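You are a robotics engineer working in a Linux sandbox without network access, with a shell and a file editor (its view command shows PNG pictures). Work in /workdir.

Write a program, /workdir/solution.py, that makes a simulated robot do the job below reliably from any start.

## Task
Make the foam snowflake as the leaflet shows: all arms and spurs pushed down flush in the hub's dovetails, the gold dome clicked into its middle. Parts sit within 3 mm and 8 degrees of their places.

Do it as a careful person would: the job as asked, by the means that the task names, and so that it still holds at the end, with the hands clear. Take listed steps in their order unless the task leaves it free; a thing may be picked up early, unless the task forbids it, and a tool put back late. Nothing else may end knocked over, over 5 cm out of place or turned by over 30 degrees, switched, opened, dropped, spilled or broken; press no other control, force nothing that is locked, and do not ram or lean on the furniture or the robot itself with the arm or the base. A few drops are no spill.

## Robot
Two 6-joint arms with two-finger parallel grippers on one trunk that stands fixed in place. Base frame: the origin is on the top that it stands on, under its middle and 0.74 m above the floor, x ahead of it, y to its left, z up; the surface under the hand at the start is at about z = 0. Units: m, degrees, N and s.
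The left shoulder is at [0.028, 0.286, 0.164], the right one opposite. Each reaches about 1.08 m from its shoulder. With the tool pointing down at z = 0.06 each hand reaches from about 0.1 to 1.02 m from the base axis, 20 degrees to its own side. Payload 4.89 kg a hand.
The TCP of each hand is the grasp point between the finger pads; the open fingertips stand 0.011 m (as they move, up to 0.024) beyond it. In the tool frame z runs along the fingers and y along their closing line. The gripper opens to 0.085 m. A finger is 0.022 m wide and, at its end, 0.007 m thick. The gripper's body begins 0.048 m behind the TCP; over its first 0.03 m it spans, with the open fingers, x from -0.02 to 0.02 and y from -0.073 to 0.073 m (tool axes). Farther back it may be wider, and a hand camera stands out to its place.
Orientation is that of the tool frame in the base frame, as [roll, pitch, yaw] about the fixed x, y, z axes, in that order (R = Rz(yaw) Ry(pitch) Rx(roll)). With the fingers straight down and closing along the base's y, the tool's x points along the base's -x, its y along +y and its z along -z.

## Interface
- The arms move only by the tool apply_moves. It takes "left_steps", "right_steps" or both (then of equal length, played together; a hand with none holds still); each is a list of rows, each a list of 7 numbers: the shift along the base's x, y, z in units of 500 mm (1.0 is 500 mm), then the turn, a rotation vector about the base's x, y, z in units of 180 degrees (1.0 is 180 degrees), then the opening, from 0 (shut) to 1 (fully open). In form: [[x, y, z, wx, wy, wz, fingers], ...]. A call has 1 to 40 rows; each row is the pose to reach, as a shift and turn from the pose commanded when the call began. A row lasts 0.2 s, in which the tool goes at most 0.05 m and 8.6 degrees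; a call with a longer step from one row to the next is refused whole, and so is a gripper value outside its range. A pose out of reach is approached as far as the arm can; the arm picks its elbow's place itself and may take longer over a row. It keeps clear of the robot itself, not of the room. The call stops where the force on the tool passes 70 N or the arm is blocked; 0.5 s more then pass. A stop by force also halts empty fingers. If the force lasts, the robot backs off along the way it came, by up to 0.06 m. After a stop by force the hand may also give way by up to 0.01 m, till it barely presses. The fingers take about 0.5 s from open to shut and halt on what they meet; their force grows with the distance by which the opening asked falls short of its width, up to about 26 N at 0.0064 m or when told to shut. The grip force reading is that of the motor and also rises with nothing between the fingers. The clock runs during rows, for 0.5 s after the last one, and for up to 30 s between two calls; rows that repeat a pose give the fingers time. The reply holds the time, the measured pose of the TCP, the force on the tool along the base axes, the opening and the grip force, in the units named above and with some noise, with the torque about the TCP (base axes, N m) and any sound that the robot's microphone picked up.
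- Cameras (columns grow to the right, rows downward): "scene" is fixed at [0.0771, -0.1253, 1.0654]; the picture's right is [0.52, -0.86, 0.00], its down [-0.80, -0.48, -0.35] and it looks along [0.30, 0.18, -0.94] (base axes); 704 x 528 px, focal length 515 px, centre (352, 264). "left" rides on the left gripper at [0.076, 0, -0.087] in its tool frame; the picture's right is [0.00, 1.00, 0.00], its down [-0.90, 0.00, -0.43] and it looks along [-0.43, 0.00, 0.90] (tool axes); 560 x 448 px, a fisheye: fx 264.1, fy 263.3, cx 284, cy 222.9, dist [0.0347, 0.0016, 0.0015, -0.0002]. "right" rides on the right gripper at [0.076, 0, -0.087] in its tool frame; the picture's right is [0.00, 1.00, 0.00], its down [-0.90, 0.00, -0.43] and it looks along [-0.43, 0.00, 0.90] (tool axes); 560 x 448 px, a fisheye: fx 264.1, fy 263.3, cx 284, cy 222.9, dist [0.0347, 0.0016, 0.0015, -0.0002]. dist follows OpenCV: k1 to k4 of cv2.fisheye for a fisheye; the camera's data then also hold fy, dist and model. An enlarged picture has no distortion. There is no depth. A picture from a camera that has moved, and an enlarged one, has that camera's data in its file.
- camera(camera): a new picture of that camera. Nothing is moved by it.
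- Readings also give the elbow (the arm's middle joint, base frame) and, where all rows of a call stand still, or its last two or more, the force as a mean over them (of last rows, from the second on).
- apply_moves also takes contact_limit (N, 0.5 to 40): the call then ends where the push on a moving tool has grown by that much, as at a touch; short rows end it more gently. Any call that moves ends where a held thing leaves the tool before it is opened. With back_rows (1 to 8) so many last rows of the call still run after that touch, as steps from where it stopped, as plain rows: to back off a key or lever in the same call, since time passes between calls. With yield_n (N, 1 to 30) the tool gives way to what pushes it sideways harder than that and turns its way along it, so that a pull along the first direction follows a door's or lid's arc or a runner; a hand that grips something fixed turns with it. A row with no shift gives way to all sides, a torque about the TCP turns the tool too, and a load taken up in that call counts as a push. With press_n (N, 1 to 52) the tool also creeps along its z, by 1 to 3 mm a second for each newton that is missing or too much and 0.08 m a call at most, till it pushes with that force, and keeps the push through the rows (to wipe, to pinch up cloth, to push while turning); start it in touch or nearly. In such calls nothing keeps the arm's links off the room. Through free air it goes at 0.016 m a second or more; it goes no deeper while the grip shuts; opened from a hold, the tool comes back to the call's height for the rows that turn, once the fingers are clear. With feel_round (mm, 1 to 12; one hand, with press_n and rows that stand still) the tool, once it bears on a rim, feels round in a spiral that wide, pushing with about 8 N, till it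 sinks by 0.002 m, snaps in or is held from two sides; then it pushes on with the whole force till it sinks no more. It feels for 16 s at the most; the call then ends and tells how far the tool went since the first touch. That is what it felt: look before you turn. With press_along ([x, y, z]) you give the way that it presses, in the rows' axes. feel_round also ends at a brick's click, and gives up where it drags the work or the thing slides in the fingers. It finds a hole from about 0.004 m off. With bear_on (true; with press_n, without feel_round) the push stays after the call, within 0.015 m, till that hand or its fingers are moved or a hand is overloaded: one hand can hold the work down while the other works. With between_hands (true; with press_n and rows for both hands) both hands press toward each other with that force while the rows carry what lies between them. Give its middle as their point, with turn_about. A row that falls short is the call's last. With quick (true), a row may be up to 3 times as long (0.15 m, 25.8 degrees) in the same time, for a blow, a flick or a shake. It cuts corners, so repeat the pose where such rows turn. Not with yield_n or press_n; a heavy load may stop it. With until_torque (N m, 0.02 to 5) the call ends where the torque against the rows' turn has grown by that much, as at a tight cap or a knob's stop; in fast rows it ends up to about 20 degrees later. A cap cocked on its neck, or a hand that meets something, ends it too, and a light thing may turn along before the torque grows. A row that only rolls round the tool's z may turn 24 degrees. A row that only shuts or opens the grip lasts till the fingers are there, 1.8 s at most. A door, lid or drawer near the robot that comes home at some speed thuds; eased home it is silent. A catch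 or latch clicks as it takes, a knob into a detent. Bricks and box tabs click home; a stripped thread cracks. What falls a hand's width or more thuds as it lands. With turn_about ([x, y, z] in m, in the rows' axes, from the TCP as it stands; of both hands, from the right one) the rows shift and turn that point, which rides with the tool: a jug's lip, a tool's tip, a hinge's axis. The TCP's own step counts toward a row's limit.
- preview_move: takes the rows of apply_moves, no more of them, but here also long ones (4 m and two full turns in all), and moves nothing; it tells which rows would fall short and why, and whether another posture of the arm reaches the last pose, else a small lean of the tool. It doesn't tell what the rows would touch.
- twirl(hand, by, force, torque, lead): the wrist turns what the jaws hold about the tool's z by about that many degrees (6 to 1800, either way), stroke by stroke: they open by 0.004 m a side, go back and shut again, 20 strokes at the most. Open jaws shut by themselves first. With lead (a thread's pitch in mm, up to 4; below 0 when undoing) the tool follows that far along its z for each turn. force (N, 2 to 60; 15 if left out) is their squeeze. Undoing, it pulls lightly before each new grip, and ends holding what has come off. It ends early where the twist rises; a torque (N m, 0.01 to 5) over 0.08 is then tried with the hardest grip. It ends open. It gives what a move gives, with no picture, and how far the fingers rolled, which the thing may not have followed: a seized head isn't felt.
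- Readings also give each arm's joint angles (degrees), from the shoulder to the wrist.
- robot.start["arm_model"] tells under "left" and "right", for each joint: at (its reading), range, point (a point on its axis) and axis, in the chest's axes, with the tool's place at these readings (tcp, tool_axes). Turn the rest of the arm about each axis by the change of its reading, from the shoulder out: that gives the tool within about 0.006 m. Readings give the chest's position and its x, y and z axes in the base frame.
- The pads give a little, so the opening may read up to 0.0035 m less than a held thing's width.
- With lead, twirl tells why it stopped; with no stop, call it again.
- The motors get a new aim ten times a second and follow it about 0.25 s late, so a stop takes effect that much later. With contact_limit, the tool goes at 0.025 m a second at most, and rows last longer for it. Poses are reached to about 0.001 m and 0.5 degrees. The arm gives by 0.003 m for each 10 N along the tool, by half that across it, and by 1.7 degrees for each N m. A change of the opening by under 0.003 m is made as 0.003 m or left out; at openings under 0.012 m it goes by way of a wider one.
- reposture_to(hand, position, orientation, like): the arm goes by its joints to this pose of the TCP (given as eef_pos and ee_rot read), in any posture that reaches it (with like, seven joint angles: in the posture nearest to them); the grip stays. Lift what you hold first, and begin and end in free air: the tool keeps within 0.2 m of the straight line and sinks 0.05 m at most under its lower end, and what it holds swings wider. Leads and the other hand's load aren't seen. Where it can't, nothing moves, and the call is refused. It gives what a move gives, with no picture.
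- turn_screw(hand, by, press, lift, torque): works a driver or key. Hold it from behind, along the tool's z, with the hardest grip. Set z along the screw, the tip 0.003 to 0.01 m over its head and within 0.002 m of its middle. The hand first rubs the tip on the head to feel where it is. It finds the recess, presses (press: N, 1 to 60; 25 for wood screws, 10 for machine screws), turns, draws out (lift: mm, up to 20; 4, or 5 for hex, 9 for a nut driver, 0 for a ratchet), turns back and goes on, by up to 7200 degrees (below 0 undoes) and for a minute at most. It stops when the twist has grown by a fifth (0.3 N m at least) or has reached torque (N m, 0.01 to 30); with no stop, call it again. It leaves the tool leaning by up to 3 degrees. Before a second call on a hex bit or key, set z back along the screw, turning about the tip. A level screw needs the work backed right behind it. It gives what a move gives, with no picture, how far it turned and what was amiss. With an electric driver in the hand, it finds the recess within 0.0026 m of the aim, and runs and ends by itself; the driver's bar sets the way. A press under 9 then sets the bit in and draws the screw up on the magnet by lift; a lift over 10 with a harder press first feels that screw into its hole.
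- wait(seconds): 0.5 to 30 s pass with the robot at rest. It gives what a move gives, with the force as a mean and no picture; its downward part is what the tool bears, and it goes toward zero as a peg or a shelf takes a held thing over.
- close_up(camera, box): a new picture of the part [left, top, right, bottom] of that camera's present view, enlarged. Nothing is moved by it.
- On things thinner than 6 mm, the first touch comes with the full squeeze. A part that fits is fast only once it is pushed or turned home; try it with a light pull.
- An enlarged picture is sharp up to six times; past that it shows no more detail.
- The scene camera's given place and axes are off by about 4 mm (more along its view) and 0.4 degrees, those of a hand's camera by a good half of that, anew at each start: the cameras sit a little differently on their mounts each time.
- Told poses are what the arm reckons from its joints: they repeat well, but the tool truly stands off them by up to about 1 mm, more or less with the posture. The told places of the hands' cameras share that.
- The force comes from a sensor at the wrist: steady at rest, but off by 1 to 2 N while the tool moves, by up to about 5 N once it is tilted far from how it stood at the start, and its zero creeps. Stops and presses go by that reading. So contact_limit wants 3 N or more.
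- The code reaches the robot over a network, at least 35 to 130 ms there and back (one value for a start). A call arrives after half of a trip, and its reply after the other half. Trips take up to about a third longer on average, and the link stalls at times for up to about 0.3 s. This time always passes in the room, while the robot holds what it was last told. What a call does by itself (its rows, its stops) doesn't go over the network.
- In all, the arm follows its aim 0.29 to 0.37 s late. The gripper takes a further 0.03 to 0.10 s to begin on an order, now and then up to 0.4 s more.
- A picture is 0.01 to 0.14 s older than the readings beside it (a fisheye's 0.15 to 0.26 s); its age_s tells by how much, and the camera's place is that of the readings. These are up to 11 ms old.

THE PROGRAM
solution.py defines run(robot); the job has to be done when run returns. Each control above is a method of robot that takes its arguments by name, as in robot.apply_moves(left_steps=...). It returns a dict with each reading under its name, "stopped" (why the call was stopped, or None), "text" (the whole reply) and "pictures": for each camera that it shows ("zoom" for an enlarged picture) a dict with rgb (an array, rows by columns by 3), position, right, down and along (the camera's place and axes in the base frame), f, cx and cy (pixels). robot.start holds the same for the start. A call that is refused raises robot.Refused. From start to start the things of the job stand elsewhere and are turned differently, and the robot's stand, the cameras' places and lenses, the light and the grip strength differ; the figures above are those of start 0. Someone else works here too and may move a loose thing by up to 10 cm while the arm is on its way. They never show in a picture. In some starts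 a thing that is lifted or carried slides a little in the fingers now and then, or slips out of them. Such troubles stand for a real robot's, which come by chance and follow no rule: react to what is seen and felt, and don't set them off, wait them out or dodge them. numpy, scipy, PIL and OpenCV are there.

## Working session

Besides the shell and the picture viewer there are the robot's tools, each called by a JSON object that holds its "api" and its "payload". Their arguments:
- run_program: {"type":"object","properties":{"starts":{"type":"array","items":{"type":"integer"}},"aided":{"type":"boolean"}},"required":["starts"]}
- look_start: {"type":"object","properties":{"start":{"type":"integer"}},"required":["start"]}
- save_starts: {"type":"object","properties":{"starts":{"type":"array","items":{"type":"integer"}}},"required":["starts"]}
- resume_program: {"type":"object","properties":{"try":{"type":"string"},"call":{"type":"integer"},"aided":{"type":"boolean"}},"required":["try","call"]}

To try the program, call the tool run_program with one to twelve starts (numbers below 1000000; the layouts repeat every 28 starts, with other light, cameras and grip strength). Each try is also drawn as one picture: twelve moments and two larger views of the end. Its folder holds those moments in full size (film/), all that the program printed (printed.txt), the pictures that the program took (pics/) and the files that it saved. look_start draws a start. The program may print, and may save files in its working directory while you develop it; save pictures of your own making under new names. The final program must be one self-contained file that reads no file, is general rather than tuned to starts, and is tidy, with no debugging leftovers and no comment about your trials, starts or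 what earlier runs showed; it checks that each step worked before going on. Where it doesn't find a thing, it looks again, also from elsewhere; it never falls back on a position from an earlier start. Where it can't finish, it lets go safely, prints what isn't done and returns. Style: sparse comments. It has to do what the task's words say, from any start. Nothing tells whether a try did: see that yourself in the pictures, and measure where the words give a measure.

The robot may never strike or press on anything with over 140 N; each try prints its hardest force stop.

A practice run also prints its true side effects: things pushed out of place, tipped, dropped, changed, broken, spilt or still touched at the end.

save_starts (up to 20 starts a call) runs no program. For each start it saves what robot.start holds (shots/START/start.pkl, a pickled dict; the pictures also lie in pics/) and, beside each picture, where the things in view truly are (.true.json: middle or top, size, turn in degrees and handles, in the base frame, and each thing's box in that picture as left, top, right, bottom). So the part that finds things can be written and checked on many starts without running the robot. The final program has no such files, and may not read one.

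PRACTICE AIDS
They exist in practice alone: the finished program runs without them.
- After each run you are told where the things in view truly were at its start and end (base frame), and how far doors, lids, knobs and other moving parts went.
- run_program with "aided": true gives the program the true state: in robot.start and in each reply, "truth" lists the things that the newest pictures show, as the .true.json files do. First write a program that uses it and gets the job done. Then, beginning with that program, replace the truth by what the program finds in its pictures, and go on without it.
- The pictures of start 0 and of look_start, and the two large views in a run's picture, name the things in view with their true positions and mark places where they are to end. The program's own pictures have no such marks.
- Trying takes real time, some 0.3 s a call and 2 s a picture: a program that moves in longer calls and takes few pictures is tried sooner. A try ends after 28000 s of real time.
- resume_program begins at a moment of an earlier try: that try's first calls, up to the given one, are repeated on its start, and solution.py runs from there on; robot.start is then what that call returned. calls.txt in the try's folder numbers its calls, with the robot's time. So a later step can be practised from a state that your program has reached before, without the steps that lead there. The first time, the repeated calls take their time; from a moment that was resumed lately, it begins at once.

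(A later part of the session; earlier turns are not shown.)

```bash
cd /workdir; ls runs | tail -20; grep -n -i -E "identify|again|PLAN|setback" runs/031_start138/log.txt | tail -60
```

```text
024_start109
024_start110
024_start111
025_start109
025_start137
025_start165
025_start193
026_start100
026_start103
026_start111
026_start122
026_start133
026_start138
026_start221
026_start249
027_start103
028_start122
029_start122
030_start249
031_start138
365: 763 PLAN right dome [ 440.4  -160.08   33.04] rpy [-129.97   84.88   18.5 ] slot None lean 57 roll 0 w 43 skew 0 [ 395.91 -250.22   22.  ] rpy [ 0.  0. 90.]
368: 771    again dome [ 5.18 -0.66 -1.74] rpy [ 9.   -6.3  -0.18] TRUE [ 446. -161.   28.] yaw -169 tilt 161 seen-true [-1.11  0.39  0.87] 0.46
371: 771 identify dome [ 440.4  -160.08   33.04] 0.63 [ 445.64 -160.51   27.82] rpy [-178.88   19.65  -65.73]TRUE [ 446. -161.   28.] yaw -169 tilt 161 seen-true [-0.12 -0.14  1.7 ]
373: 771 identify dome [ 448.5  -162.68   28.  ] 0.66 [ 443.54 -159.34   28.78] rpy [ -0.61  86.3  139.22]TRUE [ 446. -161.   28.] yaw -169 tilt 161 seen-true [-0.94  0.37  0.65]
374: 771 SETBACK the dome is not where it was
408: 784 identify dome [ 444.6  -165.57   28.  ] 0.85 [ 441.71 -160.71   31.23] rpy [-158.84   87.44   -9.94]TRUE [ 446. -161.   28.] yaw -169 tilt 161 seen-true [-2.58 -0.75  3.31]
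410: 784 PLAN right dome [ 441.71 -160.71   31.23] rpy [-158.84   87.44   -9.94] slot None lean 56 roll 0 w 43 skew 0 [ 395.91 -250.22   22.  ] rpy [ 0.  0. 90.]
413: 792    again dome [ 5.94 -1.17 -1.69] rpy [10.57 -9.75  0.74] TRUE [ 446. -161.   28.] yaw -169 tilt 161 seen-true [ 0.42  0.2  -1.52] 0.49
416: 792 identify dome [ 441.71 -160.71   31.23] 0.66 [ 444.17 -159.15   28.31] rpy [-10.28  84.81 126.45]TRUE [ 446. -161.   28.] yaw -169 tilt 161 seen-true [-0.38  0.49  0.13]
418: 792 identify dome [ 448.65 -162.44   28.  ] 0.64 [ 446.07 -160.36   27.62] rpy [177.9   19.85 -75.36]TRUE [ 446. -161.   28.] yaw -169 tilt 161 seen-true [0.32 0.   1.5 ]
419: 792 SETBACK the dome is not where it was
453: 805 identify dome [ 445.17 -165.27   28.  ] 0.81 [ 438.86 -159.9    35.19] rpy [-118.41   82.66   30.05]TRUE [ 446. -161.   28.] yaw -169 tilt 161 seen-true [-5.44  0.05  7.31]
455: 805 PLAN right dome [ 438.86 -159.9    35.19] rpy [-118.41   82.66   30.05] slot None lean 58 roll 0 w 43 skew 0 [ 395.91 -250.22   22.  ] rpy [ 0.  0. 90.]
458: 813    again dome [ 8.01 -0.94 -3.41] rpy [ 5.64 -7.26  3.23] TRUE [ 446. -161.   28.] yaw -169 tilt 161 seen-true [-0.86  0.02  0.46] 0.52
461: 813 identify dome [ 438.86 -159.9    35.19] 0.68 [ 445.86 -160.87   27.75] rpy [-178.15   19.95  -62.85]TRUE [ 446. -161.   28.] yaw -169 tilt 161 seen-true [ 0.12 -0.51  1.63]
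463: 813 identify dome [ 448.78 -162.83   28.  ] 0.66 [ 445.68 -160.81   27.94] rpy [173.74  18.92 -87.01]TRUE [ 446. -161.   28.] yaw -169 tilt 161 seen-true [-0.07 -0.44  1.82]
464: 813 SETBACK the dome is not where it was
498: 826 identify dome [ 444.12 -165.21   28.  ] 0.73 [ 438.91 -159.87   34.96] rpy [-123.78   83.68   24.29]TRUE [ 446. -161.   28.] yaw -169 tilt 161 seen-true [-5.4   0.07  7.08]
502: 831 identify dome [ 449.04 -163.67   28.  ] 0.89 [ 445.64 -164.31   29.12] rpy [173.35  17.29 -92.14]TRUE [ 446. -161.   28.] yaw -169 tilt 161 seen-true [-0.15 -3.91  3.01]
506: 835    again dome [ 1.16 -5.69  8.38] rpy [-7.33 -5.31  0.56] TRUE [ 446. -161.   28.] yaw -169 tilt 161 seen-true [ 3.85 -2.01 -5.58] 0.49
509: 835 identify dome [ 445.64 -164.31   29.12] 0.72 [ 449.7  -164.04   27.21] rpy [25.78 21.93 -2.57]TRUE [ 446. -161.   28.] yaw -169 tilt 161 seen-true [ 3.07 -2.14 -2.46]
511: 835 identify dome [ 448.49 -162.6    28.  ] 0.73 [ 449.67 -164.     27.42] rpy [ -5.31  33.35 -64.57]TRUE [ 446. -161.   28.] yaw -169 tilt 161 seen-true [ 3.03 -2.09 -2.24]
512: 835 SETBACK the dome is not where it was
546: 844 identify dome [ 444.3  -165.16   28.  ] 0.80 [ 439.73 -159.91   34.07] rpy [175.45  86.52 -36.29]TRUE [ 446. -161.   28.] yaw -169 tilt 161 seen-true [-4.57  0.04  6.19]
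548: 844 PLAN right dome [ 439.73 -159.91   34.07] rpy [175.45  86.52 -36.29] slot None lean 57 roll 0 w 43 skew 0 [ 395.91 -250.22   22.  ] rpy [ 0.  0. 90.]
551: 852    again dome [ 5.38 -1.86 -2.15] rpy [11.24 -5.88 -1.4 ] TRUE [ 446. -161.   28.] yaw -169 tilt 161 seen-true [-0.8   1.22  1.57] 0.51
554: 852 identify dome [ 439.73 -159.91   34.07] 0.74 [ 446.29 -160.68   27.18] rpy [-175.99   18.66  -57.61]TRUE [ 446. -161.   28.] yaw -169 tilt 161 seen-true [ 0.51 -0.29  1.07]
556: 852 identify dome [ 448.44 -162.63   28.  ] 0.75 [ 445.97 -160.42   27.81] rpy [173.65  17.88 -89.74]TRUE [ 446. -161.   28.] yaw -169 tilt 161 seen-true [ 0.19 -0.03  1.7 ]
559: 861    again dome [ 1.08 -0.37  0.38] rpy [ 0.61  0.64 -2.13] TRUE [ 446. -161.   28.] yaw -169 tilt 161 seen-true [ 0.59 -0.98  0.95] 0.68
560: 861 SETBACK no dome is to be had
594: 869 identify dome [ 444.48 -165.14   28.  ] 0.80 [ 440.86 -160.37   32.33] rpy [-129.79   85.13   18.89]TRUE [ 446. -161.   28.] yaw -169 tilt 161 seen-true [-3.44 -0.41  4.44]
596: 869 PLAN right dome [ 440.86 -160.37   32.33] rpy [-129.79   85.13   18.89] slot None lean 57 roll 0 w 43 skew 0 [ 395.91 -250.22   22.  ] rpy [ 0.  0. 90.]
599: 876    again dome [ 4.83 -0.47 -1.51] rpy [ 9.25 -6.58 -2.04] TRUE [ 446. -161.   28.] yaw -169 tilt 161 seen-true [-0.99  0.06  0.52] 0.42
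602: 876 identify dome [ 440.86 -160.37   32.33] 0.62 [ 442.69 -160.58   36.19] rpy [-13.26  28.2  -83.95]TRUE [ 446. -161.   28.] yaw -169 tilt 161 seen-true [-3.86  1.29  6.48]
604: 876 identify dome [ 448.38 -162.64   28.  ] 0.63 [ 445.61 -160.85   27.74] rpy [172.67  18.47 -90.73]TRUE [ 446. -161.   28.] yaw -169 tilt 161 seen-true [-0.14 -0.48  1.62]
605: 876 SETBACK the dome is not where it was
639: 890 identify dome [ 444.54 -165.44   28.  ] 0.78 [ 440.01 -160.43   33.27] rpy [-110.44   79.96   38.13]TRUE [ 446. -161.   28.] yaw -169 tilt 161 seen-true [-4.29 -0.48  5.4 ]
641: 890 PLAN right dome [ 440.01 -160.43   33.27] rpy [-110.44   79.96   38.13] slot None lean 58 roll 0 w 43 skew 0 [ 395.91 -250.22   22.  ] rpy [ 0.  0. 90.]
644: 897    again dome [ 6.11 -1.13 -2.29] rpy [ 3.53 -6.03 -0.31] TRUE [ 446. -161.   28.] yaw -169 tilt 161 seen-true [-0.8   0.15  0.38] 0.47
647: 897 identify dome [ 440.01 -160.43   33.27] 0.74 [ 443.72 -159.68   28.3 ] rpy [  3.92  85.76 150.68]TRUE [ 446. -161.   28.] yaw -169 tilt 161 seen-true [-0.61  0.22  0.15]
649: 897 identify dome [ 448.65 -162.31   28.  ] 0.72 [ 443.21 -159.66   28.77] rpy [-22.42  86.45 123.46]TRUE [ 446. -161.   28.] yaw -169 tilt 161 seen-true [-1.14  0.22  0.66]
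650: 897 SETBACK the dome is not where it was
684: 910 identify dome [ 444.86 -165.11   28.  ] 0.77 [ 439.03 -159.57   35.98] rpy [-72.07  87.92  73.93]TRUE [ 446. -161.   28.] yaw -169 tilt 161 seen-true [-5.31  0.31  7.96]
686: 910 PLAN right dome [ 439.03 -159.57   35.98] rpy [-72.07  87.92  73.93] slot None lean 53 roll 0 w 43 skew 0 [ 395.91 -250.22   22.  ] rpy [ 0.  0. 90.]
689: 918    again dome [ 8.63 -1.61 -4.54] rpy [ 9.67 -8.05 -0.97] TRUE [ 446. -161.   28.] yaw -169 tilt 161 seen-true [0.1  0.13 0.22] 0.41
692: 918 identify dome [ 439.03 -159.57   35.98] 0.69 [ 445.4  -161.32   34.2 ] rpy [-17.25  27.7  -91.25]TRUE [ 446. -161.   28.] yaw -169 tilt 161 seen-true [-1.17  0.58  4.51]
694: 918 identify dome [ 448.51 -163.12   28.  ] 0.64 [ 448.68 -164.41   29.33] rpy [ 26.62  34.5  -16.01]TRUE [ 446. -161.   28.] yaw -169 tilt 161 seen-true [ 1.95 -2.27 -0.14]
695: 918 SETBACK the dome is not where it was
729: 931 identify dome [ 443.49 -165.66   28.  ] 0.78 [ 440.91 -160.55   32.11] rpy [-127.59   85.26   20.91]TRUE [ 446. -161.   28.] yaw -169 tilt 161 seen-true [-3.39 -0.6   4.22]
731: 931 PLAN right dome [ 440.91 -160.55   32.11] rpy [-127.59   85.26   20.91] slot None lean 57 roll 0 w 43 skew 0 [ 395.91 -250.22   22.  ] rpy [ 0.  0. 90.]
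734: 939    again dome [ 4.69 -1.   -1.41] rpy [ 9.19 -6.99  0.59] TRUE [ 446. -161.   28.] yaw -169 tilt 161 seen-true [-0.76  0.39  0.46] 0.43
737: 939 identify dome [ 440.91 -160.55   32.11] 0.70 [ 443.38 -159.27   29.16] rpy [-40.24  84.13  99.06]TRUE [ 446. -161.   28.] yaw -169 tilt 161 seen-true [-1.1   0.44  1.01]
739: 939 identify dome [ 448.51 -162.6    28.  ] 0.67 [ 445.96 -160.65   27.46] rpy [172.62  18.75 -90.43]TRUE [ 446. -161.   28.] yaw -169 tilt 161 seen-true [ 0.22 -0.29  1.34]
740: 939 SETBACK the dome is not where it was
774: 952 identify dome [ 443.85 -165.68   28.  ] 0.82 [ 439.89 -159.99   34.04] rpy [-164.06   86.41  -15.87]TRUE [ 446. -161.   28.] yaw -169 tilt 161 seen-true [-4.41 -0.04  6.16]
776: 952 PLAN right dome [ 439.89 -159.99   34.04] rpy [-164.06   86.41  -15.87] slot None lean 57 roll 0 w 43 skew 0 [ 395.91 -250.22   22.  ] rpy [ 0.  0. 90.]
779: 960    again dome [ 9.42 -1.33 -3.68] rpy [10.33 -9.07 -1.06] TRUE [ 446. -161.   28.] yaw -169 tilt 161 seen-true [ 0.63 -0.18 -2.02] 0.51
782: 960 identify dome [ 439.89 -159.99   34.04] 0.68 [ 443.67 -159.25   28.83] rpy [ 11.22  86.81 148.06]TRUE [ 446. -161.   28.] yaw -169 tilt 161 seen-true [-0.87  0.38  0.72]
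784: 960 identify dome [ 448.36 -162.85   28.  ] 0.68 [ 446.12 -160.84   27.05] rpy [175.98  18.84 -82.14]TRUE [ 446. -161.   28.] yaw -169 tilt 161 seen-true [ 0.35 -0.46  0.94]
785: 960 SETBACK the dome is not where it was
```

```bash
cd /workdir; wc -l src/*.py; cat src/a_geom.py src/b_view.py
```

```text
  276 src/a_geom.py
  229 src/b_view.py
  203 src/c_hand.py
  111 src/d_world.py
  236 src/e_plan.py
  578 src/f_job.py
 1633 total
"""Assembles the foam snowflake: spurs, then arms, then the dome, guided by the hand cameras."""
import copy
import functools
import itertools
from collections import Counter
from dataclasses import dataclass, field

import cv2
import numpy as np
from scipy.spatial.transform import Rotation

MM = 0.001
THICK = 20 * MM
BOARD = 12 * MM
HUB_RIM = 55.5 * MM
FLAKE_RADIUS = 142 * MM
FULL_OPENING = 85 * MM


# ---------------------------------------------------------------- poses (4x4 matrices)

def pose(rot=None, pos=(0, 0, 0)):
    m = np.eye(4)
    if rot is not None:
        m[:3, :3] = rot
    m[:3, 3] = pos
    return m


def shift(x=0.0, y=0.0, z=0.0):
    return pose(None, (x, y, z))


def turn(axis, degrees):
    return pose(Rotation.from_euler(axis, degrees, degrees=True).as_matrix())


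def twist(v):
    return pose(Rotation.from_rotvec(v[3:]).as_matrix(), v[:3])


def untwist(m):
    return np.r_[m[:3, 3], Rotation.from_matrix(m[:3, :3]).as_rotvec()]


def inv(m):
    return pose(m[:3, :3].T, -m[:3, :3].T @ m[:3, 3])


def apply(m, pts):
    return np.asarray(pts) @ m[:3, :3].T + m[:3, 3]


def unit(v):
    return v / (np.linalg.norm(v, axis=-1, keepdims=True) + 1e-12)


def heading(m):
    return np.degrees(np.arctan2(m[1, 0], m[0, 0]))


def tilt(m):
    return np.degrees(np.arccos(np.clip(m[2, 2], -1, 1)))


def level(x, y, z, yaw):
    return shift(x, y, z) @ turn("z", yaw)


def moved_to(m, point):
    return pose(m[:3, :3], point)


def backed(tool, distance):
    return tool @ shift(z=-distance)


def gap_between(a, b):
    """Distance (m) and angle (degrees) between two poses."""
    d = untwist(inv(a) @ b)
    return np.linalg.norm(d[:3]), np.degrees(np.linalg.norm(d[3:]))


def spread(shift_mm, turn_deg):
    """Standard deviations of a pose along and about its own axes."""
    return np.r_[np.broadcast_to(shift_mm, 3) * MM, np.radians(np.broadcast_to(turn_deg, 3))]


# ---------------------------------------------------------------- shapes

class Box:
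    """A box between two corners (mm), with points on its surface."""

    def __init__(self, a, b, spacing=20):
        self.lo, self.hi = np.minimum(a, b) * MM, np.maximum(a, b) * MM
        counts = np.ceil(np.abs(np.subtract(a, b)) / spacing).astype(int) + 1
        grid = np.stack(np.meshgrid(*map(np.linspace, self.lo, self.hi, counts)), -1).reshape(-1, 3)
        self.hull = grid[self.distance(grid) > -1e-9]

    def distance(self, pts):
        return np.maximum(self.lo - pts, pts - self.hi).max(-1)


class Prism:
    """A flat part: an outline (mm) extruded about z = 0. `cap` is the outline of its faces where bevelled."""
    CELL = 0.2 * MM
    BEVEL = 1.5 * MM

    def __init__(self, outline, cap=None, hole=None):
        self.half = THICK / 2
        self.scale = np.ones(3)
        self.slope = 0.0 if cap is None else MM / self.BEVEL
        self.outline = np.array(outline, float) * MM
        rings = [(self.outline, self.outline if cap is None else np.array(cap, float) * MM)]
        if hole is not None:
            rings.append((np.array(hole, float)[::-1] * MM,) * 2)
        self.lo = np.r_[self.outline.min(0), -self.half]
        self.hi = np.r_[self.outline.max(0), self.half]
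        self.middle = (self.lo + self.hi) / 2
        self._make_field([ring for ring, _ in rings])
        self._make_edges(rings)
        self.hull = np.r_[[[*p, z] for p in self.outline for z in self.lo[2:] * [1, -1]], self.points[::4]]

    def _make_field(self, rings):
        self.origin = self.lo[:2] - 30 * MM
        size = np.ceil((self.hi[:2] + 30 * MM - self.origin) / self.CELL).astype(int)
        mask = np.zeros(size[::-1], np.uint8)
        cv2.fillPoly(mask, [np.round((r - self.origin) / self.CELL * 16).astype(np.int32) for r in rings], 1, shift=4)
        inner = cv2.distanceTransform(mask, cv2.DIST_L2, 5)
        self.field = (cv2.distanceTransform(1 - mask, cv2.DIST_L2, 5) - np.maximum(inner - 1, 0)) * self.CELL

    def _make_edges(self, rings):
        rows = []

        def add(a, b, face1, face2):
            length = np.linalg.norm(b - a)
            if length > 1.5 * MM:
                count = max(1, int((length - MM) / (1.3 * MM)))
                for s in 0.5 * MM + (np.arange(count) + 0.5) / count * (length - MM):
                    rows.append([a + (b - a) * s / length, (b - a) / length, face1, face2])

        for ring, cap in rings:
            along = unit(np.roll(ring, -1, 0) - ring)
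            side = np.c_[along[:, 1], -along[:, 0], np.zeros(len(ring))]
            inset = np.linalg.norm(cap - ring, axis=1) > 0
            for i in range(len(ring)):
                j = (i + 1) % len(ring)
                for up in (-1, 1):
                    top, face = np.array([0, 0, up]), side[i]
                    if inset[i] and inset[j]:
                        face = unit(side[i] * self.BEVEL + top * (side[i, :2] @ (ring[i] - cap[i])))
                        z = up * (self.half - self.BEVEL)
                        add(np.r_[ring[i], z], np.r_[ring[j], z], face, side[i])
                    add(np.r_[cap[i], up * self.half], np.r_[cap[j], up * self.half], top, face)
                z = self.half - self.BEVEL * inset[i]
                add(np.r_[ring[i], -z], np.r_[ring[i], z], side[i], side[i - 1])
        self.points, self.tangents, self.face1, self.face2 = np.array(rows, float).transpose(1, 0, 2)

    def distance(self, pts):
        """Signed distance from the surface, valid up to 30 mm."""
        pts = pts / self.scale
        cell = np.rint((pts[..., :2] - self.origin) / self.CELL).astype(int)
        flat = self.field[np.clip(cell[..., 1], 0, self.field.shape[0] - 1),
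                          np.clip(cell[..., 0], 0, self.field.shape[1] - 1)]
        over = np.abs(pts[..., 2]) - self.half
        return np.maximum(flat + self.slope * (pts[..., 0] < 0) * np.clip(over + self.BEVEL, 0, self.BEVEL), over)

    def edges(self, eye, faint=False):
        """Edge points and tangents that face a camera at `eye`; the bevels' creases count as faint."""
        sight = unit(eye - self.points)
        one, two = (sight * self.face1).sum(1), (sight * self.face2).sum(1)
        low, sharp = np.minimum(one, two), (self.face1 * self.face2).sum(1) < (0.85 if faint else 0.3)
        keep = (np.maximum(one, two) > 0.03) & ((low < 0) | (sharp & (low > 0.03)))
        return self.points[keep], self.tangents[keep]

    def squashed(self, ratio):
        """The same part, narrowed by a grip."""
        other = copy.copy(self)
        other.scale = np.array([1, ratio, 1])
        other.points, other.tangents = self.points * other.scale, unit(self.tangents * other.scale)
        other.face1, other.face2 = unit(self.face1 / other.scale), unit(self.face2 / other.scale)
        return other


class Dome:
    """The centre dome, with its origin where the peg meets the body."""
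    RADIUS, SKIRT, CAP, PEG_RADIUS, PEG = np.array([21.5, 9.7, 12.3, 8.5, 10]) * MM

    def __init__(self):
        rise = np.radians(np.linspace(0, 88, 30))
        body = [(self.RADIUS, 0), *zip(self.RADIUS * np.cos(rise), self.SKIRT + self.CAP * np.sin(rise))]
        peg = [(self.PEG_RADIUS, 0), (self.PEG_RADIUS, MM - self.PEG), (self.PEG_RADIUS - MM, -self.PEG)]
        around = np.radians(np.arange(0, 360, 3))
        self.clouds = [np.array([[r * np.cos(a), r * np.sin(a), z] for r, z in profile for a in around])
                       for profile in (body, peg)]
        self.hull = np.concatenate(self.clouds)[::7]
        self.lo, self.hi = self.hull.min(0), self.hull.max(0)
        self.middle = np.array([0, 0, 8 * MM])

    def distance(self, pts):
        r, z = np.linalg.norm(pts[..., :2], axis=-1), pts[..., 2]
        body = np.maximum(np.hypot(r, np.maximum(z - self.SKIRT, 0) * self.RADIUS / self.CAP) - self.RADIUS, -z)
        return np.minimum(body, np.maximum(r - self.PEG_RADIUS, np.abs(z) - self.PEG))

    def edges(self, eye, faint=False):
        """Points and tangents of the outline seen from `eye`."""
        sight = unit(self.middle - eye)
        across = np.linalg.svd(sight[None])[2][1:]
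        points, tangents = [], []
        for cloud in self.clouds:
            flat = (cloud - eye) @ across.T / ((cloud - eye) @ sight)[:, None]
            ring = cloud[cv2.convexHull(np.float32(flat * 1000), returnPoints=False)[:, 0]]
            for a, b in zip(ring, np.roll(ring, -1, 0)):
                count = max(1, int(np.linalg.norm(np.cross(b - a, sight)) / MM))
                points += [a + (b - a) * (i + 0.5) / count for i in range(count)]
                tangents += [unit(b - a)] * count
        return np.array(points), np.array(tangents)


def hides(shape, at, pts, eye):
    """Which of the points does the shape, at pose `at`, hide from the eye?"""
    back = inv(at)
    start = apply(back, pts)
    ray = unit(apply(back, eye) - start) + 1e-9
    a, b = (shape.lo - start) / ray, (shape.hi - start) / ray
    near, far = np.maximum(np.minimum(a, b).max(1), 0.5 * MM), np.maximum(a, b).min(1)
    hit = far > near
    steps = near[hit, None] + (far - near)[hit, None] * np.linspace(0.02, 0.98, 20)
    hit[hit] = (shape.distance(start[hit, None] + ray[hit, None] * steps[..., None]) < -0.1 * MM).any(1)
    return hit


def distances(pts, obstacles):
    """Each point's distance from the nearest of the (shape, pose) pairs."""
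    return np.min([shape.distance(apply(inv(at), pts)) for shape, at in obstacles], axis=0)


def from_segment(pts, a, b):
    share = np.clip((pts - a) @ (b - a) / ((b - a) @ (b - a)), 0, 1)
    return np.linalg.norm(pts - a - share[:, None] * (b - a), axis=1)


def mirrored(half):
    """A counter-clockwise outline from its upper half, given from tail to tip."""
    return [(x, -y) for x, y in half] + list(half[-2::-1])


def dovetailed(end, neck, body):
    """A part whose bevelled tail has these half widths at its end and its neck."""
    return Prism(mirrored([(-14, end), (0, neck)] + body),
                 mirrored([(-13, end - 1.03 - (end - neck) / 14), (0, neck - 1.03)] + body))


def twig(root, centre):
    """A round-ended branch of an arm's outline."""
    arc = np.radians(52 + np.linspace(90, -90, 7))
    return [root[0], *(centre + 4.5 * np.c_[np.cos(arc), np.sin(arc)]).tolist(), root[1]]


def hub_shape():
    outline = []
    for k in range(12):
        floor, mouth = (9.39, 6.2) if k % 2 else (5.86, 3.85)
        tooth = [(55.5, -mouth), (41.55, -floor), (41.55, floor), (55.5, mouth), (55.5, 55.5 * np.tan(np.pi / 12))]
        outline += list(np.array(tooth) @ turn("z", 30 * k)[:2, :2].T)
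    return Prism(outline, hole=[10.29 * turn("z", 60 * k)[:2, 0] for k in range(6)])


# Arms and spurs have their origin between the shoulders and x towards the tip.
SHAPES = {
    "hub": hub_shape(),
    "dome": Dome(),
    "spur": dovetailed(5.5, 3.45, [(0, 6), (12, 8), (24, 8), (40, 0)]),
    "arm": dovetailed(9, 5.8, [(0, 9), *twig([(34.35, 8.07), (45.55, 7.77)], (50.75, 22.35)),
                               *twig([(57.8, 7.44), (69, 7.14)], (69.3, 15.2)), (74, 7), (86, 0)]),
}


# ---------------------------------------------------------------- pictures and model fitting

class View:
    """A picture with its camera; `mount` corrects the camera's told pose."""

    def __init__(self, pic, mount=np.eye(4), blockers=()):
        self.pic = pic
        self.rgb = np.ascontiguousarray(pic["rgb"][..., :3])
        self.size = np.array(self.rgb.shape[1::-1])
        axes = Rotation.from_matrix(np.column_stack([pic["right"], pic["down"], pic["along"]])).as_matrix()
        self.at = pose(axes, pic["position"]) @ mount
        self.eye = self.at[:3, 3]
        self.focal = np.array([pic["f"], pic.get("fy", pic["f"])])
        self.centre = np.array([pic["cx"], pic["cy"]]) - 0.5
        self.fisheye = pic.get("model") == "fisheye"
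        self.blockers = list(blockers)
        self._smooth = {}

    def project(self, pts):
        p = (np.asarray(pts) - self.eye) @ self.at[:3, :3]
        if not self.fisheye:
            return p[..., :2] / np.maximum(p[..., 2:], 1e-3) * self.focal + self.centre
        r = np.linalg.norm(p[..., :2], axis=-1, keepdims=True) + 1e-12
        angle = np.arctan2(r, p[..., 2:])
        bent = angle * np.polyval([*self.pic["dist"][::-1], 1], angle ** 2)
        return p[..., :2] / r * bent * self.focal + self.centre

    def inside(self, uv, margin=3):
        framed = ((uv >= margin) & (uv <= self.size - 1 - margin)).all(-1)
        return framed & (np.linalg.norm((uv - self.centre) / self.focal, axis=-1) < 1.08)

    def pixels_per_m(self, point):
        return self.focal[0] / np.linalg.norm(point - self.eye)

    def smooth(self, sigma):
        if sigma not in self._smooth:
            self._smooth[sigma] = cv2.GaussianBlur(self.rgb.astype(np.float32), (0, 0), sigma)
        return self._smooth[sigma]

    def sample(self, uv, sigma=0.8):
        uv = np.asarray(uv, np.float32)
        return cv2.remap(self.smooth(sigma), uv[..., 0], uv[..., 1], cv2.INTER_LINEAR, borderMode=cv2.BORDER_REPLICATE)

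    def visible_edges(self, shape, at, others=(), every=1, faint=False):
        pts, tangents = (a[::every] for a in shape.edges(apply(inv(at), self.eye), faint))
        world = apply(at, pts)
        keep = self.inside(self.project(world))
        for other in [(shape, at), *others, *self.blockers]:
            keep[keep] = ~hides(*other, world[keep], self.eye)
        return pts[keep], tangents[keep]

    def project_edges(self, at, pts, tangents):
        uv = self.project(apply(at, pts))
        return uv, unit(self.project(apply(at, pts + tangents * 0.2 * MM)) - uv)

    def find_edges(self, at, pts, tangents, reach):
        """Looks across each model edge for colour steps: pixels, normals, and each step's offset and strength."""
        uv, along = self.project_edges(at, pts, tangents)
        normal = np.c_[-along[:, 1], along[:, 0]]
        step = max(1.0, reach / 12)
        offsets = np.arange(-np.ceil(reach / step) - 2, np.ceil(reach / step) + 3) * step
        line = uv[:, None] + normal[:, None] * offsets[:, None]
        sigma = 0.8 if step < 1.5 else 1.6
        rails = [self.sample(line + along[:, None] * side * 2 * step, sigma) for side in (-1, 0, 1)]
        profile = sum(rails) / 3
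        slope = np.linalg.norm(profile[:, 2:] - profile[:, :-2], axis=2)
        across = np.linalg.norm(rails[2] - rails[0], axis=2)[:, 2:-2] / 2
        gain = 130 / (profile[:, 2:-2].mean(2) + 40)
        before, peak, after = slope[:, :-2], slope[:, 1:-1], slope[:, 2:]
        strength = np.where((peak > before) & (peak >= after) & (across < 0.6 * peak), peak, 0)
        fine = 0.5 * (after - before) / np.maximum(2 * peak - before - after, 1e-6)
        return uv, normal, offsets[2:-2] + np.clip(fine, -0.5, 0.5) * step, np.clip((strength - 3) * gain / 26, 0, 1)


def match_edges(offset, weight, expected, width):
    """For each edge point the best colour step near its expected offset, with a robust weight."""
    merit = weight / (1 + ((offset - expected[:, None]) / width) ** 2) ** 2
    best = merit.argmax(1)
    rows = np.arange(len(best))
    return offset[rows, best], merit[rows, best]


def fit(view, shape, at, reaches, prior=None, others=()):
    """Moves a shape until its edges meet the picture's. `reaches` are search distances in mm, coarse to fine,
    `prior` is a pose with its spread. Returns the pose and the share of its edges that were found."""
    anchor, sigma = prior or (at, spread(30, 40))
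    scale = view.pixels_per_m(apply(at, shape.middle))
    for reach in reaches:
        pts, tangents = view.visible_edges(shape, at, others, 2 if reach > 1 else 1, faint=reach < 2)
        if len(pts) < 15:
            return at, 0.0
        reach = max(reach * MM * scale, 2.5)
        uv, normal, offset, weight = view.find_edges(at, pts, tangents, reach)

        def moved(m):
            return ((view.project(apply(m, pts)) - uv) * normal).sum(1)

        jac = np.column_stack([moved(at @ twist(d)) for d in np.eye(6) * 1e-5]) / 1e-5
        for width in reach * np.array([1, 0.7, 0.5, 0.35, 0.35]):
            now = moved(at)
            found, merit = match_edges(offset, weight, now, width)
            w = merit / (0.5 * width + 1) ** 2
            lhs = jac.T @ (jac * w[:, None]) + np.diag(sigma ** -2.0)
            rhs = jac.T @ (w * (found - now)) - untwist(inv(anchor) @ at) / sigma ** 2
            at = at @ twist(np.linalg.solve(lhs, rhs))
    return at, support(view, shape, at, others)


def support(view, shape, at, others=()):
    """The share of a shape's visible edges that the picture shows."""
    pts, tangents = view.visible_edges(shape, at, others)
    if len(pts) < 20:
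        return 0.0
    _, _, offset, weight = view.find_edges(at, pts, tangents, 3)
    return float((np.minimum(weight * 4, 1) * (np.abs(offset) < 1.3)).max(1).mean())


# ---------------------------------------------------------------- finding things

# The logarithm of blue over red.
BLUENESS = {"spur": (0.33, 2), "arm": (-0.25, 0.3), "dome": (-9, -0.85)}


def edge_bins(view, shape, at, scale, every):
    """A shape's edge points in the picture shrunk by `scale`, and which of eight directions they run in."""
    uv, along = view.project_edges(at, *view.visible_edges(shape, at, every=every))
    return np.int32((uv + 0.5) * scale), np.rint(np.arctan2(along[:, 1], along[:, 0]) * 8 / np.pi).astype(int) % 8


def edge_maps(view, scale, known):
    """Edge strength for each direction, without the edges of known things."""
    small = cv2.resize(view.rgb, None, fx=scale, fy=scale, interpolation=cv2.INTER_AREA)
    small = cv2.GaussianBlur(np.log(small.astype(np.float32) + 20), (0, 0), 0.7)
    gy, gx = np.gradient(small, axis=(0, 1))
    slopes = [np.linalg.norm(gy * np.cos(a) - gx * np.sin(a), axis=2) for a in np.arange(8) * np.pi / 8]
    maps = [np.float32(np.clip((slopes[k] - 1.5 * slopes[k - 4] - 0.01) / 0.07, 0, 1)) for k in range(8)]
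    for thing in known:
        for cell, k in zip(*edge_bins(view, *thing, scale, 1)):
            for near in (k - 1, k, k - 7):
                cv2.circle(maps[near], cell.tolist(), 2, 0, -1)
    return [cv2.GaussianBlur(cv2.dilate(m, None), (0, 0), 1) for m in maps]


def search(view, shape, guesses, reach, count, known=()):
    """Slides each guessed pose level by up to `reach` mm to where it meets most edges; returns the best ones."""
    middle = apply(guesses[0], shape.middle)
    per_mm = view.pixels_per_m(middle) * MM
    scale = min(1.0, 1 / per_mm)
    r = int(reach * per_mm * scale)
    maps = [np.pad(m, r) for m in edge_maps(view, scale, known)]
    found = []
    for at in guesses:
        cells, bins = edge_bins(view, shape, at, scale, 3)
        if len(cells) < 15:
            continue
        total = sum(maps[k][v:v + 2 * r + 1, u:u + 2 * r + 1] for k, (u, v) in zip(bins, cells))
        best = np.array(np.unravel_index(total.argmax(), total.shape))[::-1]
        probes = view.project(apply(at, shape.middle) + np.diag([MM, MM, 0]))
        slide = np.linalg.solve((probes[:2] - probes[2]).T, (best - r) / scale) * MM
        found.append((total.max() / (len(cells) + 3), shift(*slide) @ at))
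    return sorted(found, key=lambda item: -item[0])[:count]


class TopView:
    """A wide picture redrawn as seen from above, in log colours."""
    CELL = 1.5 * MM

    def __init__(self, view, known=()):
        span = np.arange(-0.36, 0.36, self.CELL)
        self.grid = np.stack(np.meshgrid(view.eye[0] + span, view.eye[1] + span, [28 * MM]), -1)[:, :, 0]
        uv = view.project(self.grid)
        self.colour = np.log(view.sample(uv) + 8)
        cover = np.zeros(view.rgb.shape[:2], np.uint8)
        for shape, at in [*known, *view.blockers]:
            cv2.fillConvexPoly(cover, cv2.convexHull(np.int32(view.project(apply(at, shape.hull)))), 1)
        cover = cv2.remap(cv2.dilate(cover, None, iterations=2), np.float32(uv), None, cv2.INTER_NEAREST)
        self.free = view.inside(uv) & (cover == 0)

    def disc(self, radius):
        return cv2.getStructuringElement(cv2.MORPH_ELLIPSE, (2 * int(radius / self.CELL) + 1,) * 2)

    def bright_discs(self, count=3):
        """Where something as large as the hub stands out white from a dark ground."""
        white = self.colour.min(2)
        inner, ring = np.float32(self.disc(38 * MM)), np.float32(self.disc(80 * MM))
        cv2.circle(ring, (len(ring) // 2,) * 2, int(60 * MM / self.CELL), 0, -1)
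        inside, around = (cv2.filter2D(white, -1, kernel / kernel.sum()) for kernel in (inner, ring))
        contrast = (inside - around) * self.free
        peaks = (contrast == cv2.dilate(contrast, self.disc(30 * MM))) & (contrast > 0.2)
        return self.grid[peaks][np.argsort(-contrast[peaks])[:count]]

    def blobs(self):
        """Patches with the colour and size of a part, as (kind, place)."""
        bright = cv2.morphologyEx(self.colour[..., 2], cv2.MORPH_TOPHAT, self.disc(24 * MM)) > 0.18
        blueness = self.colour[..., 2] - self.colour[..., 0]
        for kind, least, most in (("spur", 200, 3000), ("arm", 500, 8000), ("dome", 400, 3500)):
            low, high = BLUENESS[kind]
            mask = self.free & (blueness > low) & (blueness < high) & (bright | (kind == "dome"))
            count, labels = cv2.connectedComponents(cv2.morphologyEx(np.uint8(mask), cv2.MORPH_OPEN, np.ones((3, 3))))
            areas = np.bincount(labels.ravel()) * (self.CELL / MM) ** 2
            for label in range(1, count):
                if least < areas[label] < most:
                    yield kind, self.grid[labels == label].mean(0)


def colour_fits(view, kind, at):
    """Has the picture this part's colour where the part would be?"""
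    shape = SHAPES[kind]
    inner = apply(at, shape.middle + 0.6 * (shape.hull - shape.middle))
    inner = inner[shape.distance(apply(inv(at), inner)) < 0]
    for blocker in view.blockers:
        inner = inner[~hides(*blocker, inner, view.eye)]
    if len(inner) == 0:
        return False
    red, _, blue = np.log(view.sample(view.project(inner)[None])[0] + 8).T
    return BLUENESS[kind][0] < np.median(blue - red) < BLUENESS[kind][1]


def ways_to_lie(kind, spot, leaning):
    """Poses that a part with its middle at the spot may have: upright ones, or all others."""
    if kind == "dome":
        turns = itertools.product(range(0, 360, 30), (37, 90, 160), [0]) if leaning else [(0, 0, 0)]
    elif leaning:
        turns = itertools.product(range(0, 360, 15), (0, -22, 22), (0, -25, 25, 90))
    else:
        turns = itertools.product(range(0, 360, 10), [0], [0])
    return [shift(*spot) @ turn("ZYX", angles) @ shift(*-SHAPES[kind].middle) for angles in turns]
```

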